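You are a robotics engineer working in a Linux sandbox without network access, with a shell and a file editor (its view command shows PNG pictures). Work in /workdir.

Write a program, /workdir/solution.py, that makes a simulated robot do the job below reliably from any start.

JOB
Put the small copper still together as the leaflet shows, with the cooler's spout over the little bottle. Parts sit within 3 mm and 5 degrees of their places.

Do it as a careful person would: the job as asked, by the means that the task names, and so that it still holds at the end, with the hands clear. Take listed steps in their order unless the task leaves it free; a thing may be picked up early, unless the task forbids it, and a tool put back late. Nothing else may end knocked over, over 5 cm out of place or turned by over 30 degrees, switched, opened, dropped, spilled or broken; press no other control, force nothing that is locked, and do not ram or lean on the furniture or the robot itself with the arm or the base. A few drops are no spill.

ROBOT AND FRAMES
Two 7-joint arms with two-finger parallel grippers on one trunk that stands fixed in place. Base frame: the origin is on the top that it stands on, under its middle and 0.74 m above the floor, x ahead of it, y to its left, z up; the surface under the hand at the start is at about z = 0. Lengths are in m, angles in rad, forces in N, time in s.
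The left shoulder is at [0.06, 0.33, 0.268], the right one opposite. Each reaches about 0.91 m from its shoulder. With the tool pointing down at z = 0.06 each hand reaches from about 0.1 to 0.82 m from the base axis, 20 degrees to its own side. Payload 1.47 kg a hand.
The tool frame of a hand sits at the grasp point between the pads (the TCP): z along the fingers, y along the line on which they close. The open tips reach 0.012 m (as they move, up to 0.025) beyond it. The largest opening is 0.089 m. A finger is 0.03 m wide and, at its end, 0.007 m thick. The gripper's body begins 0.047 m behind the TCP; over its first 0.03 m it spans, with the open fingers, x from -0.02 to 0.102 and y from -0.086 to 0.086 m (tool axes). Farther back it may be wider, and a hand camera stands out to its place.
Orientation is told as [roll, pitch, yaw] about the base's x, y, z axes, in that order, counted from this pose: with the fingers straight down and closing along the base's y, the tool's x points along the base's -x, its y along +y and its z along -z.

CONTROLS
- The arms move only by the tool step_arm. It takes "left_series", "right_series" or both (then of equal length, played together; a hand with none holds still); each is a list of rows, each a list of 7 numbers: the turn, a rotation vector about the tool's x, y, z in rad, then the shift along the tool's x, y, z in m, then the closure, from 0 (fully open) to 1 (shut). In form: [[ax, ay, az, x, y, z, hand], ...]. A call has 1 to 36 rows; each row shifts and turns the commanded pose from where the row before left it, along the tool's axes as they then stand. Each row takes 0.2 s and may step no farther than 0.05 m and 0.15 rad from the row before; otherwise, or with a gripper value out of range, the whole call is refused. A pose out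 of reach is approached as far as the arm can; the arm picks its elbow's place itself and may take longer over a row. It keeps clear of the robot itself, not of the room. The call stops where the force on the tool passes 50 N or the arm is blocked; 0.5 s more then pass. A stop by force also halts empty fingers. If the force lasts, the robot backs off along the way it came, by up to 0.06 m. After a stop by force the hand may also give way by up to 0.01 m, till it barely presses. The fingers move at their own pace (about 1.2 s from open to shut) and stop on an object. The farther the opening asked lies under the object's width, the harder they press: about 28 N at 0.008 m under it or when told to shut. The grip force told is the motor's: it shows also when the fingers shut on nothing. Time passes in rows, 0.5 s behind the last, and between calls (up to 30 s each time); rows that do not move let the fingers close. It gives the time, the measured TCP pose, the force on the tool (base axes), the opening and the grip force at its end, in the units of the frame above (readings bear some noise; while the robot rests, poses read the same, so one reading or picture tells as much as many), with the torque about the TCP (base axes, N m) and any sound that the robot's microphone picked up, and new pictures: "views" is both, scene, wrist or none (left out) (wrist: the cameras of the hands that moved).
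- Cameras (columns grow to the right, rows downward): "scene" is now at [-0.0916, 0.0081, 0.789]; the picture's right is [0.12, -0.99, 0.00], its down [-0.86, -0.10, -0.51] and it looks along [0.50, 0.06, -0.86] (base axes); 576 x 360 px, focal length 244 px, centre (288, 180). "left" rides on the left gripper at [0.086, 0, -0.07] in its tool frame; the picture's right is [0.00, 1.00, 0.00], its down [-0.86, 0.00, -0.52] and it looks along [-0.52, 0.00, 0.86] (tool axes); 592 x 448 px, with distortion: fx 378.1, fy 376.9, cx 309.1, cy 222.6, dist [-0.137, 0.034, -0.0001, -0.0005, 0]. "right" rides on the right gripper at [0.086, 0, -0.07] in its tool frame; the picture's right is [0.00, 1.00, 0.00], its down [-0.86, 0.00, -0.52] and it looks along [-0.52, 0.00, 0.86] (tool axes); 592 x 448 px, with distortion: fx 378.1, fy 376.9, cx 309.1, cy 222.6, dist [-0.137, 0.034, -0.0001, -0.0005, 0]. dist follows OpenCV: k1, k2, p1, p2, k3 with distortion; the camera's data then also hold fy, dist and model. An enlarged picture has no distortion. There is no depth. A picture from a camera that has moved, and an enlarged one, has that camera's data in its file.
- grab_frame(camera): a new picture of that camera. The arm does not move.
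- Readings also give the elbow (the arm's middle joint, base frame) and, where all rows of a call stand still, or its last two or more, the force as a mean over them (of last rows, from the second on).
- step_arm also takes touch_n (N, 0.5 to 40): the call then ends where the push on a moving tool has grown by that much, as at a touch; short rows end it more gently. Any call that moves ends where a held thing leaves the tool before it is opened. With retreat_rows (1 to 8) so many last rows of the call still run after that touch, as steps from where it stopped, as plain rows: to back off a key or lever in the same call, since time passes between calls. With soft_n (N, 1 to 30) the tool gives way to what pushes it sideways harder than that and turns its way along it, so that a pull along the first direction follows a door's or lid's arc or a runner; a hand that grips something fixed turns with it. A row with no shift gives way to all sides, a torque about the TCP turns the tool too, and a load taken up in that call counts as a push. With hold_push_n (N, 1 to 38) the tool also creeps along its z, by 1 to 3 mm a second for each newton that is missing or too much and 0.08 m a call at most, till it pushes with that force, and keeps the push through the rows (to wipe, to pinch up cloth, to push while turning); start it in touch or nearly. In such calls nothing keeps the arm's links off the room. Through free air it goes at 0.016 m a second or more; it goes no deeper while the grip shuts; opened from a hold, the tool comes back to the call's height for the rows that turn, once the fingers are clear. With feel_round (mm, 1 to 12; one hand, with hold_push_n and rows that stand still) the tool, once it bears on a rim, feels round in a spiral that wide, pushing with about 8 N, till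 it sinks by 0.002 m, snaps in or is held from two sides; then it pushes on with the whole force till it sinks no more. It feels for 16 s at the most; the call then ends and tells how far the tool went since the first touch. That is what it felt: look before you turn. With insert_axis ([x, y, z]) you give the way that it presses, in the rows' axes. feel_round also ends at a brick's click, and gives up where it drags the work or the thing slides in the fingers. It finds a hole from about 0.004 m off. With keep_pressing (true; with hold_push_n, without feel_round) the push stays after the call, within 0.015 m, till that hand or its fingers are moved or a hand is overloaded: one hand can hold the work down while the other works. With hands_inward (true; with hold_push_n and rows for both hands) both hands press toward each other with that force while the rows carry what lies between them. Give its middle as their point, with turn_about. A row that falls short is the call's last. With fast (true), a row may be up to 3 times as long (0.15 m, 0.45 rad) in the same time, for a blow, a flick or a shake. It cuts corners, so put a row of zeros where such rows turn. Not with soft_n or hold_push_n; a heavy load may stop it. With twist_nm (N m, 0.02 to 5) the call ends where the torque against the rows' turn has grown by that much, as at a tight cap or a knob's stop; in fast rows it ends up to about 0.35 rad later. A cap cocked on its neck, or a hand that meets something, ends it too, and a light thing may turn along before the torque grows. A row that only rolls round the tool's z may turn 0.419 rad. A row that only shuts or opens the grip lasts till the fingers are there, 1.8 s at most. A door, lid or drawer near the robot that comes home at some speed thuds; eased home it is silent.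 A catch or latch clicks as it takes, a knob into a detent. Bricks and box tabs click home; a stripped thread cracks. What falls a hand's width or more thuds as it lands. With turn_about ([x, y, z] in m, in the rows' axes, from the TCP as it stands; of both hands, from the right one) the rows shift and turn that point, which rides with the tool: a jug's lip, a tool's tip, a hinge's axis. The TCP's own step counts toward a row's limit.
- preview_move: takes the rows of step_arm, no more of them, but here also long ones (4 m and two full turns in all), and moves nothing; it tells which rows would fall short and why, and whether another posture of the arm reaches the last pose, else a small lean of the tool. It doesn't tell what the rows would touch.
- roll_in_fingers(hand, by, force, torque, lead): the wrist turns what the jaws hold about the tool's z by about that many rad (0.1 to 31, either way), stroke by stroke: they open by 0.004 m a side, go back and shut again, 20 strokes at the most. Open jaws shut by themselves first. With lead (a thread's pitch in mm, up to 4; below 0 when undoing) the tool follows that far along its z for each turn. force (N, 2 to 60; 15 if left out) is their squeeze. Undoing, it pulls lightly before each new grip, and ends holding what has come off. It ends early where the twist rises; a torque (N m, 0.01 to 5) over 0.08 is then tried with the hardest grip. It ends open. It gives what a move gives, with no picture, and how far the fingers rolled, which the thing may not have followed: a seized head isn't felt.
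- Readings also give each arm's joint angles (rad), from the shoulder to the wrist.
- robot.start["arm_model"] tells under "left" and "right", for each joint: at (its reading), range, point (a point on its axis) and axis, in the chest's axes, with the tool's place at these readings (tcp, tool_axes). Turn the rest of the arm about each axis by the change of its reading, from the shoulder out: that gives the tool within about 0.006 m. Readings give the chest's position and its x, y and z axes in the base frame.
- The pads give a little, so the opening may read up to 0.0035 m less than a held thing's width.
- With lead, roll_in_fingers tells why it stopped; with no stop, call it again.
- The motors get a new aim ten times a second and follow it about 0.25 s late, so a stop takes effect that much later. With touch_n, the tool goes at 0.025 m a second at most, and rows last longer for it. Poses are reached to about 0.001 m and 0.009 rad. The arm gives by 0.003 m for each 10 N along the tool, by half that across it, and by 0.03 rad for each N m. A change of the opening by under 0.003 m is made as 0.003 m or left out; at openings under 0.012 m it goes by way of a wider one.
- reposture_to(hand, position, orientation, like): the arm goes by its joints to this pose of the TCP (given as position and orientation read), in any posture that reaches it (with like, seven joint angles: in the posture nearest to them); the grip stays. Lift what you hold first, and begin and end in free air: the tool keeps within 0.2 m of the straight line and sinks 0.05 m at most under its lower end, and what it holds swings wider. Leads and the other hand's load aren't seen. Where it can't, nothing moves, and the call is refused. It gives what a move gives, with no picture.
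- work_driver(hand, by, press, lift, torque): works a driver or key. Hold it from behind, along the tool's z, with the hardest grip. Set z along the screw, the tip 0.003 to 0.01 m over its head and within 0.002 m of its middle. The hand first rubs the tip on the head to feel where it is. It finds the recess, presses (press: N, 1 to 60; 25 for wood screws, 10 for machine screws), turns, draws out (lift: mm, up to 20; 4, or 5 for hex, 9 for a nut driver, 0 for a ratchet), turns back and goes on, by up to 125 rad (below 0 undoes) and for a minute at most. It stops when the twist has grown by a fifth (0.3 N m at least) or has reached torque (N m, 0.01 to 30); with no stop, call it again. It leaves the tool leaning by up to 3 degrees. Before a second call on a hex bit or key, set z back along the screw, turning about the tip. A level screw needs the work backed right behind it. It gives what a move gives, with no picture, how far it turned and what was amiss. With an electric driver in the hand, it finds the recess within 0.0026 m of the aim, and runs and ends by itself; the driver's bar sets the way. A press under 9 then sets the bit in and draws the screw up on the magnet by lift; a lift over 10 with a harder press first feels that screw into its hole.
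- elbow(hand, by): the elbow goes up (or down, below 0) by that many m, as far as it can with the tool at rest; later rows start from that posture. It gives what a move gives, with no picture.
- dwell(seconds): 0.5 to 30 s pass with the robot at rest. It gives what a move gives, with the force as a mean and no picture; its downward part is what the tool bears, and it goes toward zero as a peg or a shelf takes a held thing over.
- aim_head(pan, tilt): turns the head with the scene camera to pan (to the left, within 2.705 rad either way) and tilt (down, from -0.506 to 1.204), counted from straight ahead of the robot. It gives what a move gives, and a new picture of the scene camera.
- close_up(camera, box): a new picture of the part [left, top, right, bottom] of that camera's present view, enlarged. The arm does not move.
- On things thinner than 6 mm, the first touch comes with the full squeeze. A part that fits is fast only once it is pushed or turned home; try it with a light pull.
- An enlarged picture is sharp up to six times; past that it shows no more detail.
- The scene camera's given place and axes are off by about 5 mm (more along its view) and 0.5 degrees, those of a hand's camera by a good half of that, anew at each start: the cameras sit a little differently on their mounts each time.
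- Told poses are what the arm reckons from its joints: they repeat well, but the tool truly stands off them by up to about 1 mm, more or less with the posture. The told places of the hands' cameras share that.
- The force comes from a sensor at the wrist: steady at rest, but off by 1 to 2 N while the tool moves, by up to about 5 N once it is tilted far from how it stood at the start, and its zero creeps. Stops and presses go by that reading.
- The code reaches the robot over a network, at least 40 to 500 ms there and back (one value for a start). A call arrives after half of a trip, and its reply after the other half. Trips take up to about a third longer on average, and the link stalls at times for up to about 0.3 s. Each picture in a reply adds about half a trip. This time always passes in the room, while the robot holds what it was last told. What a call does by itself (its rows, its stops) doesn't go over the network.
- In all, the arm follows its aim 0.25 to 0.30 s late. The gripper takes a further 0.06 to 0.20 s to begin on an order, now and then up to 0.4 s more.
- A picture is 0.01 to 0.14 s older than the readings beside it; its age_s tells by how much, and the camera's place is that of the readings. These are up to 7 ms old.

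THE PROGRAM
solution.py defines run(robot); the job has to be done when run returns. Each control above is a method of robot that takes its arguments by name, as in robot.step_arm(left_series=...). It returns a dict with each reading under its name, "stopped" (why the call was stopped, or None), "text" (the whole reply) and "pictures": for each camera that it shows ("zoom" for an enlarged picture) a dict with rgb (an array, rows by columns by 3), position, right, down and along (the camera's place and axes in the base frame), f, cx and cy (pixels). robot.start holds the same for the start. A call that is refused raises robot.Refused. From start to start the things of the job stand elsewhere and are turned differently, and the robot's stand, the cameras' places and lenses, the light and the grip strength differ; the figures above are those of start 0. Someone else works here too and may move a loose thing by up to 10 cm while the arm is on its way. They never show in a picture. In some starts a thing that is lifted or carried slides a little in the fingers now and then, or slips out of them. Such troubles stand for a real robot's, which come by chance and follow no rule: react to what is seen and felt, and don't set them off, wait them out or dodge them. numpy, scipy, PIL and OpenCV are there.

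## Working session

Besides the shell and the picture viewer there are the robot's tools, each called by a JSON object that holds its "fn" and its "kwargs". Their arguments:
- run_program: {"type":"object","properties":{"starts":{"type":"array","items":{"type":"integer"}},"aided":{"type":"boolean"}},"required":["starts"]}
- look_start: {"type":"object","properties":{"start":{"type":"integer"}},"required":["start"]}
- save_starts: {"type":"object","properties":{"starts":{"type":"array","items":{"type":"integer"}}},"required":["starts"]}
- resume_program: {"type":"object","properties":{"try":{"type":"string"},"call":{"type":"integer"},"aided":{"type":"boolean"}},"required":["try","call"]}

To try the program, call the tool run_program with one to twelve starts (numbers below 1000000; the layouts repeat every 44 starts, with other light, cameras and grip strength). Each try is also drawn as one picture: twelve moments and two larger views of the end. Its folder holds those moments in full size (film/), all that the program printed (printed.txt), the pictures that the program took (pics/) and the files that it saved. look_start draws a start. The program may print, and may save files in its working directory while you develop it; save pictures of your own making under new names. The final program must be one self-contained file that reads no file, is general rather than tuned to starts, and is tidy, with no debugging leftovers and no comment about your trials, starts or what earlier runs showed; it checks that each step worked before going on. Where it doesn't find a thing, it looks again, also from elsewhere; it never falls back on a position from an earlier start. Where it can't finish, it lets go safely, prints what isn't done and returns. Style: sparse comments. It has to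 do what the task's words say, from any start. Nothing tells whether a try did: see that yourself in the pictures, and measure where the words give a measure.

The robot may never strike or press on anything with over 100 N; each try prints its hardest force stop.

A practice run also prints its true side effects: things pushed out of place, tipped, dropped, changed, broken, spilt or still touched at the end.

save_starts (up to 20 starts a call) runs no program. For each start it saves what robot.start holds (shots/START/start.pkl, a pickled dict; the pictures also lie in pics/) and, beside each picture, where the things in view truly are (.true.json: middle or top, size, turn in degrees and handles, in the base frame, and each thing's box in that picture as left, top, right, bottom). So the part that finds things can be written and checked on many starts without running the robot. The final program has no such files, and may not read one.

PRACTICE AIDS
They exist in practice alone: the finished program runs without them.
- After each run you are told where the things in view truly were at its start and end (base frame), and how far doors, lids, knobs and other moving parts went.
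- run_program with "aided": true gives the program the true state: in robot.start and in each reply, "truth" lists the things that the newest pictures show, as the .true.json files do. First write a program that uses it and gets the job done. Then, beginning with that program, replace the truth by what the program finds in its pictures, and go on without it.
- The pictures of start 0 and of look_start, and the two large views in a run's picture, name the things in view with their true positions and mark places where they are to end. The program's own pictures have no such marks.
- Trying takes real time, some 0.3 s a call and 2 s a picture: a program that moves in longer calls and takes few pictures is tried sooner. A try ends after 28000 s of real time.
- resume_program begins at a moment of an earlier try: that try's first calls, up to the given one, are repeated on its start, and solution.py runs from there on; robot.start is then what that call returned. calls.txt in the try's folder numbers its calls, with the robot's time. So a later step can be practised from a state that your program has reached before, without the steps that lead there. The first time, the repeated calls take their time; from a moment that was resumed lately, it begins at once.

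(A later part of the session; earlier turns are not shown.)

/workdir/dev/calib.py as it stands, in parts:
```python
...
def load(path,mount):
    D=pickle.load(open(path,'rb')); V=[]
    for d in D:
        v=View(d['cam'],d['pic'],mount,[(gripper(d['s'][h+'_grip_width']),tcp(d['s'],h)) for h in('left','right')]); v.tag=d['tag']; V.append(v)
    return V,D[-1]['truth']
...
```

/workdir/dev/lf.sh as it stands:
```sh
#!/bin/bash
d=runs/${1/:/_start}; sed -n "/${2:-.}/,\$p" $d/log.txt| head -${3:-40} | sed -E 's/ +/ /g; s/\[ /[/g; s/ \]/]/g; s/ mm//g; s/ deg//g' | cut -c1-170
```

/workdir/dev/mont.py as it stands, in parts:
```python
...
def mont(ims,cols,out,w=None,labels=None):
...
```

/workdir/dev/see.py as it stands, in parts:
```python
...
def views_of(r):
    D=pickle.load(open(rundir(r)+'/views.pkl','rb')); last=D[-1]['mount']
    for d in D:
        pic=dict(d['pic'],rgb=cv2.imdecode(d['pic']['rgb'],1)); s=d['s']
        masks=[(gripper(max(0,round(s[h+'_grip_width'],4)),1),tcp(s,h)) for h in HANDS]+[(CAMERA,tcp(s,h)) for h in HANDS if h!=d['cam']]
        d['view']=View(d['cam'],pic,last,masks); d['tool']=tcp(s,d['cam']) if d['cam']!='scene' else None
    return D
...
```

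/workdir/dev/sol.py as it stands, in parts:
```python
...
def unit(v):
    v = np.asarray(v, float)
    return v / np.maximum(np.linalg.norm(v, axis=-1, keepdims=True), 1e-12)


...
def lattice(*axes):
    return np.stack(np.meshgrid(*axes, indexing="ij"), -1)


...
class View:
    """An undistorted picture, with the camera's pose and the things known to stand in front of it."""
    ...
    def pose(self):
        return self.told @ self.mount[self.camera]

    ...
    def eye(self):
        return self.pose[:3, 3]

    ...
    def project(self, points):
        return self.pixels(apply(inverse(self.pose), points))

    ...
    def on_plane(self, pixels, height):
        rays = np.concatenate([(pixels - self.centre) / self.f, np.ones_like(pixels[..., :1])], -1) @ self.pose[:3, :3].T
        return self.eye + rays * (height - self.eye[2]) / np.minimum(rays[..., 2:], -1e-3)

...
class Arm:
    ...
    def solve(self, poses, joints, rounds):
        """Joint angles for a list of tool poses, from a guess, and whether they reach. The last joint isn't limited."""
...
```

```bash
cd /workdir && dev/lf.sh 012:5 "PLAN column" 12; dev/lf.sh 012:3 "PLAN bottle 63" 14; grep -A9 "PLAN cooler" runs/012_start35/log.txt | cut -c1-150| tail -5;  python3 dev/see.py 012:35 35 36 37 39 40 41
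```

```text
 396 74 PLAN column 6s l w53 c1.4 pick (464 368 53) lean 12 to -3 cam 7 place (307 123 190) lean 15 to -120 cam 60
 397 75 grip l 73 ->72.6 F [0.1 -0.3 0.2]
 403 76 go l 20 (480 368 127) lean 12 to -3 cam 7 off [-0.1 0.8 -0.2] [0. 0.1 -0.1] F [0. -0.4 0.] w72.6 
 406 77 refine #22 column sup 0.61 (445.1 368.3 10.0) tilt 26.1 to -1 moved [1. 0.6 0.2] [1.2 -1.2 -0.6] |err [-0.4 0.1 0.4] tilt 26 yaw -94.0
 407 78 go l 1 (477 366 118) lean 11 to -10 cam 6 off [-0.1 0.4 -0.4] [-0.2 0.2 0.1] F [-0.1 -0.3 -0.3] w72.6 
 412 79 STOP step_arm stopped in row 2 (left hand): TOUCH
 412 79 go l 2 {'touch_n': 5} (464 368 54) lean 11 to -10 cam 6 off [2.9 0.1 14.6] [-0.2 -0.1 0.1] F [-0.7 -0.2 0.] w72.6 SHORT
 413 80 grip l 73 ->72.6 F [-0.7 -0.4 0.]
 418 81 go l 2 {'touch_n': 12} (481 366 142) lean 11 to -9 cam 7 off [0.3 -0.5 0.4] [-0. 0.1 -0.] F [0. -0.3 -0.5] w72.6 
 424 82 go l 20 (280 550 400) lean 0 to -180 cam -94 off [-0.8 -0.7 1.] [0.1 0.1 0.2] F [0.1 -0.3 0.1] w72.6 
 426 83 stock pipe 0.96 head 1.11 colu 0.96 cool 1.00 bott 0.97 burn 1.00 drum 1.00 boil 1.13 | undone 5
 429 83 PLAN column 3s l w53 c1.4 pick (464 368 54) lean 11 to -10 cam 6 place (307 123 190) lean 15 to -120 cam 60
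 879 186 PLAN bottle 63s l w28 c1.8 pick (319 -6 78) lean 13 to 177 cam 0 place (453 301 48) lean 30 to 105 cam -75 STAGING
 880 187 grip l 48 ->47.6 F [0.6 0.3 -0.5]
 887 188 go l 25 (302 -5 151) lean 13 to 177 cam 0 off [-1.2 1. -1.1] [0.3 0.2 -0.2] F [0.4 0.5 0.] w47.6 
 889 189 refine #51 bottle sup 0.42 (308.2 -7.5 32.1) tilt 20.9 to 5 moved [-6.2 -1.3 -9.3] [-1.2 4.2 0.3] |err [-1.1 -0.5 6.1] tilt 0 yaw -95.0
 897 190 go l 25 (280 550 400) lean 0 to -180 cam -94 off [1.7 -0.1 1.5] [0.3 0.2 -0.2] F [0.5 0.5 -0.3] w47.6 
 898 191 stock pipe 0.95 cool 1.00 burn 1.00 drum 1.00 boil 1.09 colu 1.00 head 0.83 bott 1.11 | undone 3
 902 191 PLAN bottle 4s l w16 c2.2 pick (323 -5 101) lean 9 to 169 cam 1 place (309 -8 92) lean 30 to -165 cam 15
 904 192 grip l 36 ->35.6 F [0.4 0.6 -0.4]
 910 193 go l 24 (311 -3 175) lean 9 to 169 cam 1 off [-1. 1. -1.] [0.2 0. -0.] F [0.3 0.5 -0.3] w35.6 
 912 194 refine #53 bottle sup 0.31 (308.9 -7.6 27.8) tilt 17.8 to 5 moved [0.7 -0.1 -4.3] [0.3 -3.2 -0.] |err [-2. -0.7 2.4] tilt 0 yaw -95.0
 912 194 refine #53 bottle sup 0.35 (318.0 -12.6 32.4) tilt 12.3 to 52 moved [9.8 -5.1 0.4] [-7.3 -13. 3.2] |err [2. -1.5 7.7] tilt 0 yaw -95.0
 920 195 go l 24 (280 550 400) lean 0 to -180 cam -94 off [1.6 0.1 1.3] [0.2 0.3 -0.1] F [0.7 0.4 -0.3] w35.6 
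 921 196 stock pipe 0.94 cool 1.00 burn 1.00 drum 1.00 boil 1.10 colu 1.00 head 0.84 bott 0.95 | undone 3
 921 196 end t 484.6
 581 133     go r 2 {'touch_n': 5} (331 -250 75) lean 0 to -15 cam -15 off [-0.3 -0.9 -0.1] mm [-0.3 -0.  -0.3] deg F [0.  0.  0.8] w73.6 
 586 134     grip r 0 ->54.5 F [0.3 0.1 1. ]
 588 135     go r 1  (331 -250 105) lean 0 to -15 cam -15 off [-0.6 -1.1  0. ] mm [-0.3 -0.2 -0.2] deg F [ 0.1  0.  -1.3] w54.5 
 594 136     go r 14  (377 -5 212) lean 0 to -180 cam -15 off [ 1.1 -0.4 -1.4] mm [-0.2 -0.2 -0.4] deg F [ 0.1  0.  -1.2] w54.5 
 596 137   gauge #36 cooler sup 0.46 in tool [-0.7 -0.3  2.2] mm [ 0.2  1.  -0. ] deg  |err [ 1.4  0.2 -0.9] tilt 0 yaw -91.0
```

View /tmp/a.png

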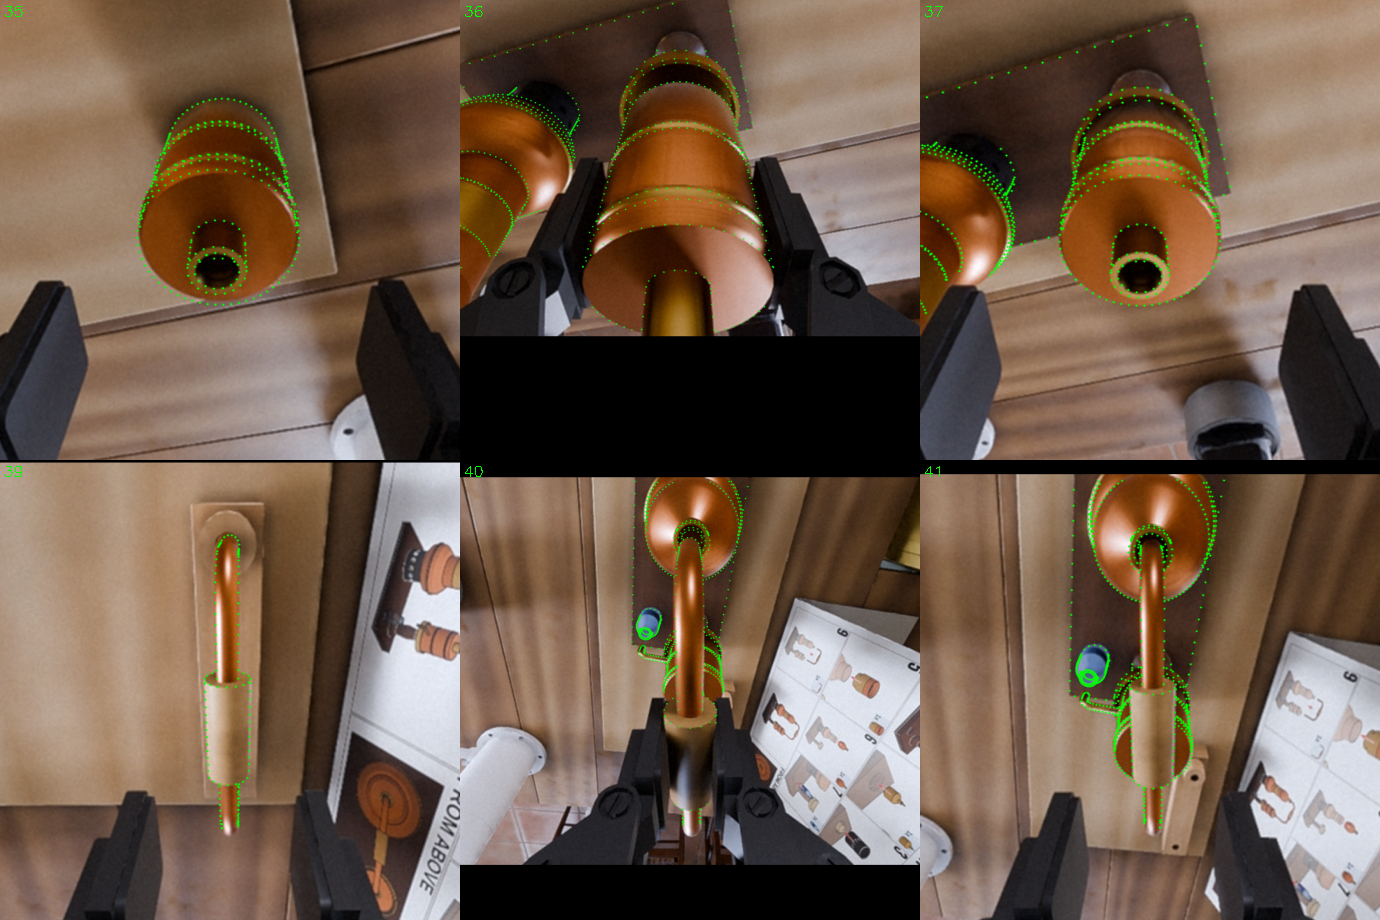

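View /workdir/runs/012_start35/film.png

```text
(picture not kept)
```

```bash
cd /workdir && python3 - <<'E'
import sys; sys.path.insert(0,'dev')
from see import *
ims=[]
for r in ('012:5','012:35'):
    D=views_of(r)
    for n in (0,2,6):
        v=D[n]['view']; im=v.rgb[...,::-1].astype(np.uint8).copy()
        for x,c in ((.585,(0,0,255)),(.635,(0,255,0))):
            for z in (0,.185):
                for u in v.project(np.array([[x,y,z] for y in np.arange(-.1,.7,.01)])): cv2.circle(im,tuple(u.astype(int)),1,c,-1)
        ims.append(im)
mont(ims,3,'/tmp/a.png',520)
E
grep -A3 -i '"still stand' shots/5/*scene*.true.json shots/5/pics/*scene*.true.json 2>/dev/null | head -3; ls shots/5 shots/5/pics; python3 -c "
import json,glob
for s in (0,5,35):
  for f in glob.glob(f'/workdir/shots/{s}/**/*scene*.true.json',recursive=True): d=json.load(open(f)); d=d if isinstance(d,list) else list(d.values())[-1]; print(s,[t['name'] for t in d])"
```

```text
shots/5/pics/000_scene.true.json:{"time_s": 0.0, "things": [{"name": "spirit burner", "centre": [0.205, 0.15, 0.034], "size": [0.035, 0.035, 0.043], "yaw": -2.0, "tilt": 0, "foot_top_z": [0.012, 0.055], "box": [249, 202, 262, 217]}, {"name": "fire drum", "centre": [0.214, 0.327, 0.04], "size": [0.058, 0.057, 0.055], "yaw": 64.0, "tilt": 0, "foot_top_z": [0.012, 0.067], "box": [180, 181, 206, 208]}, {"name": "copper boiler", "centre": [0.343, 0.268, 0.054], "size": [0.09, 0.09, 0.084], "yaw": 5.0, "tilt": 0, "foot_top_z": [0.012, 0.096], "box": [210, 141, 241, 173]}, {"name": "brass lavender column", "centre": [0.457, 0.368, 0.033], "size": [0.053, 0.053, 0.052], "yaw": -94.0, "tilt": 26, "foot_top_z": [-0.003, 0.069], "box": [196, 115, 214, 137]}, {"name": "copper onion head", "centre": [0.23, -0.118, 0.049], "size": [0.058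, 0.058, 0.074], "yaw": -15.0, "tilt": 0, "foot_top_z": [0.012, 0.086], "box": [343, 203, 365, 225]}, {"name": "little bottle", "centre": [0.176, -0.223, 0.03], "size": [0.028, 0.027, 0.06], "yaw": -70.0, "tilt": 0, "foot_top_z": [0.0, 0.06], "box": [384, 234, 399, 249]}, {"name": "copper cooler", "centre": [0.263, -0.25, 0.06], "size": [0.055, 0.09, 0.096], "yaw": -90.0, "tilt": 0, "foot_top_z": [0.012, 0.108], "box": [390, 187, 421, 228]}, {"name": "swan neck pipe", "centre": [0.39, -0.185, 0.061], "size": [0.144, 0.018, 0.098], "yaw": -90.0, "tilt": 0, "foot_top_z": [0.011, 0.11], "box": [358, 152, 409, 171]}, {"name": "still leaflet", "centre": [0.582, -0.213, 0.133], "size": [0.42, 0.193, 0.265], "yaw": -89.0, "tilt": 0, "foot_top_z": [0.0, 0.265], "box": [321, 39, 497, 156]}, {"name": "still stand", "centre": [0.305, 0.065, 0.072], "size": [0.23, 0.124, 0.12], "yaw": -90.0, "tilt": 0, "foot_top_z": [0.012, 0.132], "box": [248, 150, 333, 209]}, {"name": "still board", "centre": [0.315, 0.065, 0.032], "size": [0.72, 0.25, 0.064], "yaw": -90.0, "tilt": 0, "foot_top_z": [0.0, 0.064], "box": [161, 133, 417, 242]}]}
shots/5:
pics
start.pkl

shots/5/pics:
000_left.json
000_left.png
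000_left.true.json
000_right.json
000_right.png
000_right.true.json
000_scene.json
000_scene.png
000_scene.true.json
0 ['spirit burner', 'fire drum', 'copper boiler', 'brass lavender column', 'copper onion head', 'little bottle', 'copper cooler', 'swan neck pipe', 'still leaflet', 'still stand', 'still board']
5 ['spirit burner', 'fire drum', 'copper boiler', 'brass lavender column', 'copper onion head', 'little bottle', 'copper cooler', 'swan neck pipe', 'still leaflet', 'still stand', 'still board']
35 ['spirit burner', 'fire drum', 'copper boiler', 'brass lavender column', 'copper onion head', 'little bottle', 'copper cooler', 'swan neck pipe', 'still stand', 'still board', 'still leaflet']
```

View /tmp/a.png

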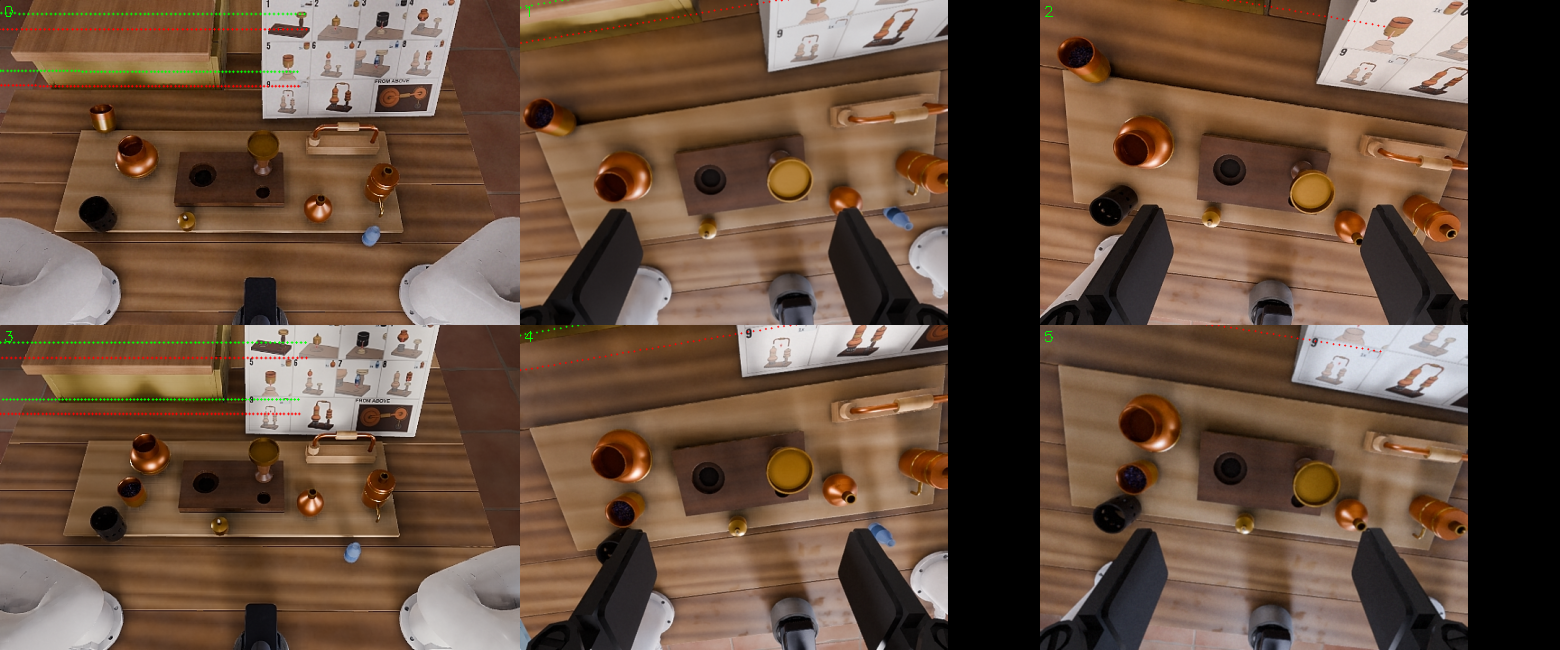

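```bash
cd /workdir && python3 - <<'E'
import sys; sys.path.insert(0,'dev')
from see import *
D=views_of('012:5'); ims=[]
for n in (0,1,3):
    v=D[n]['view']; print(v.rgb.shape); im=np.zeros((450,700,3),np.uint8); a=v.rgb[:450,:700,::-1]; im[:a.shape[0],:a.shape[1]]=a; ims.append(im)
S=pickle.load(open('shots/5/start.pkl','rb')); im=np.zeros((450,700,3),np.uint8); a=S['pictures']['left']['rgb'][...,::-1]; im[:a.shape[0],:a.shape[1]]=a; ims.append(im)
mont(ims,2,'/tmp/a.png',700)
E
```

```text
(360, 576, 3)
(450, 592, 3)
(450, 592, 3)
```

View /tmp/a.png

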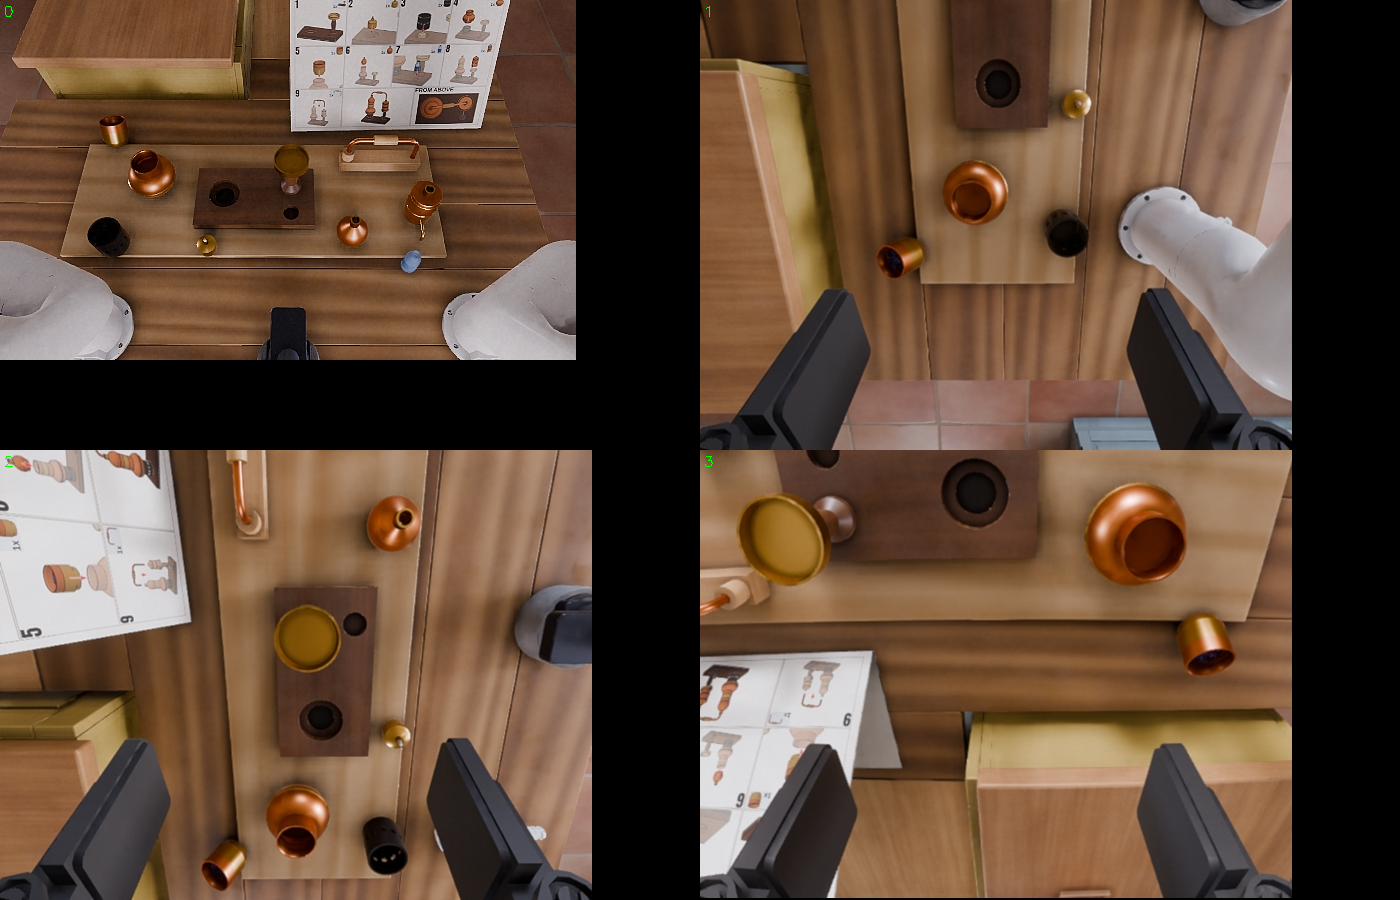

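```bash
cd /workdir && python3 - <<'E'
import sys,json; sys.path.insert(0,'dev')
from see import *
D=views_of('012:5')
def tri(obs):
    A=np.zeros((3,3)); b=np.zeros(3)
    for v,u in obs:
        d=unit(v.pose[:3,:3]@np.array([*((np.array(u)-v.centre)/v.f),1])); M=np.eye(3)-np.outer(d,d); A+=M; b+=M@v.eye
    x=np.linalg.solve(A,b); return x*1e3,[v.project(x)-u for v,u in obs]
V=[D[n]['view'] for n in (0,1,3)]
print(tri(zip(V,[(233.5,58),(42,72),(76,291)]).__class__ and list(zip(V,[(233.5,58),(42,72),(76,291)]))))
print(tri(list(zip(V,[(233,67),(57,71),(92,290)]))))
print('left end',V[0].on_plane(np.array([13.,57]),0.13)*1e3,'table edges',V[0].on_plane(np.array([[15.,100],[505,100],[548,240]]),0)*1e3, V[1].on_plane(np.array([[300.,380],[565,250],[135,250]]),0)*1e3)
ims=[]
for s in range(40):
    S=pickle.load(open(f'shots/{s}/start.pkl','rb')); T={t['name']:t for t in json.load(open(f'shots/{s}/pics/000_scene.true.json'))['things']}
    c=T['still stand']['centre'] if 'still stand' in T else None
    if s in (1,2,4,6,7,9,10,11,12,13,15,16):
        v=View('scene',S['pictures']['scene'],{'scene':np.eye(4)})
        g=lattice(np.arange(1.3,-.2,-.005),np.arange(.9,-.8,-.005),[0])[:,:,0]; u=v.project(g).astype(np.float32)
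        ims.append(cv2.remap(v.rgb[...,::-1].astype(np.uint8),u[...,0],u[...,1],1)); print(s,c[:2],end='; ')
mont(ims,4,'/tmp/a.png',340)
E
```

```text
(array([590.7, 118.2, 105.5]), [array([-0.6,  2.3]), array([-4.5, -2.5]), array([-1.2,  1.1])])
(array([574.2, 118.2, 101. ]), [array([-0.4,  0.6]), array([-1.3, -0.9]), array([-0.1,  0.1])])
left end [574.1 568.3 130. ] table edges [[ 569.8  633.    -0. ]
 [ 572.7 -503.9    0. ]
 [ 224.7 -500.8    0. ]] [[ 310.8  629.9    0. ]
 [-122.4  373.2    0. ]
 [ 575.6  371.7    0. ]]
1 [0.355, -0.035]; 2 [0.305, 0.015]; 4 [0.305, 0.015]; 6 [0.355, 0.115]; 7 [0.355, 0.115]; 9 [0.305, 0.065]; 10 [0.355, 0.015]; 11 [0.355, 0.065]; 12 [0.305, 0.115]; 13 [0.355, 0.115]; 15 [0.355, 0.065]; 16 [0.305, 0.015]; 
```

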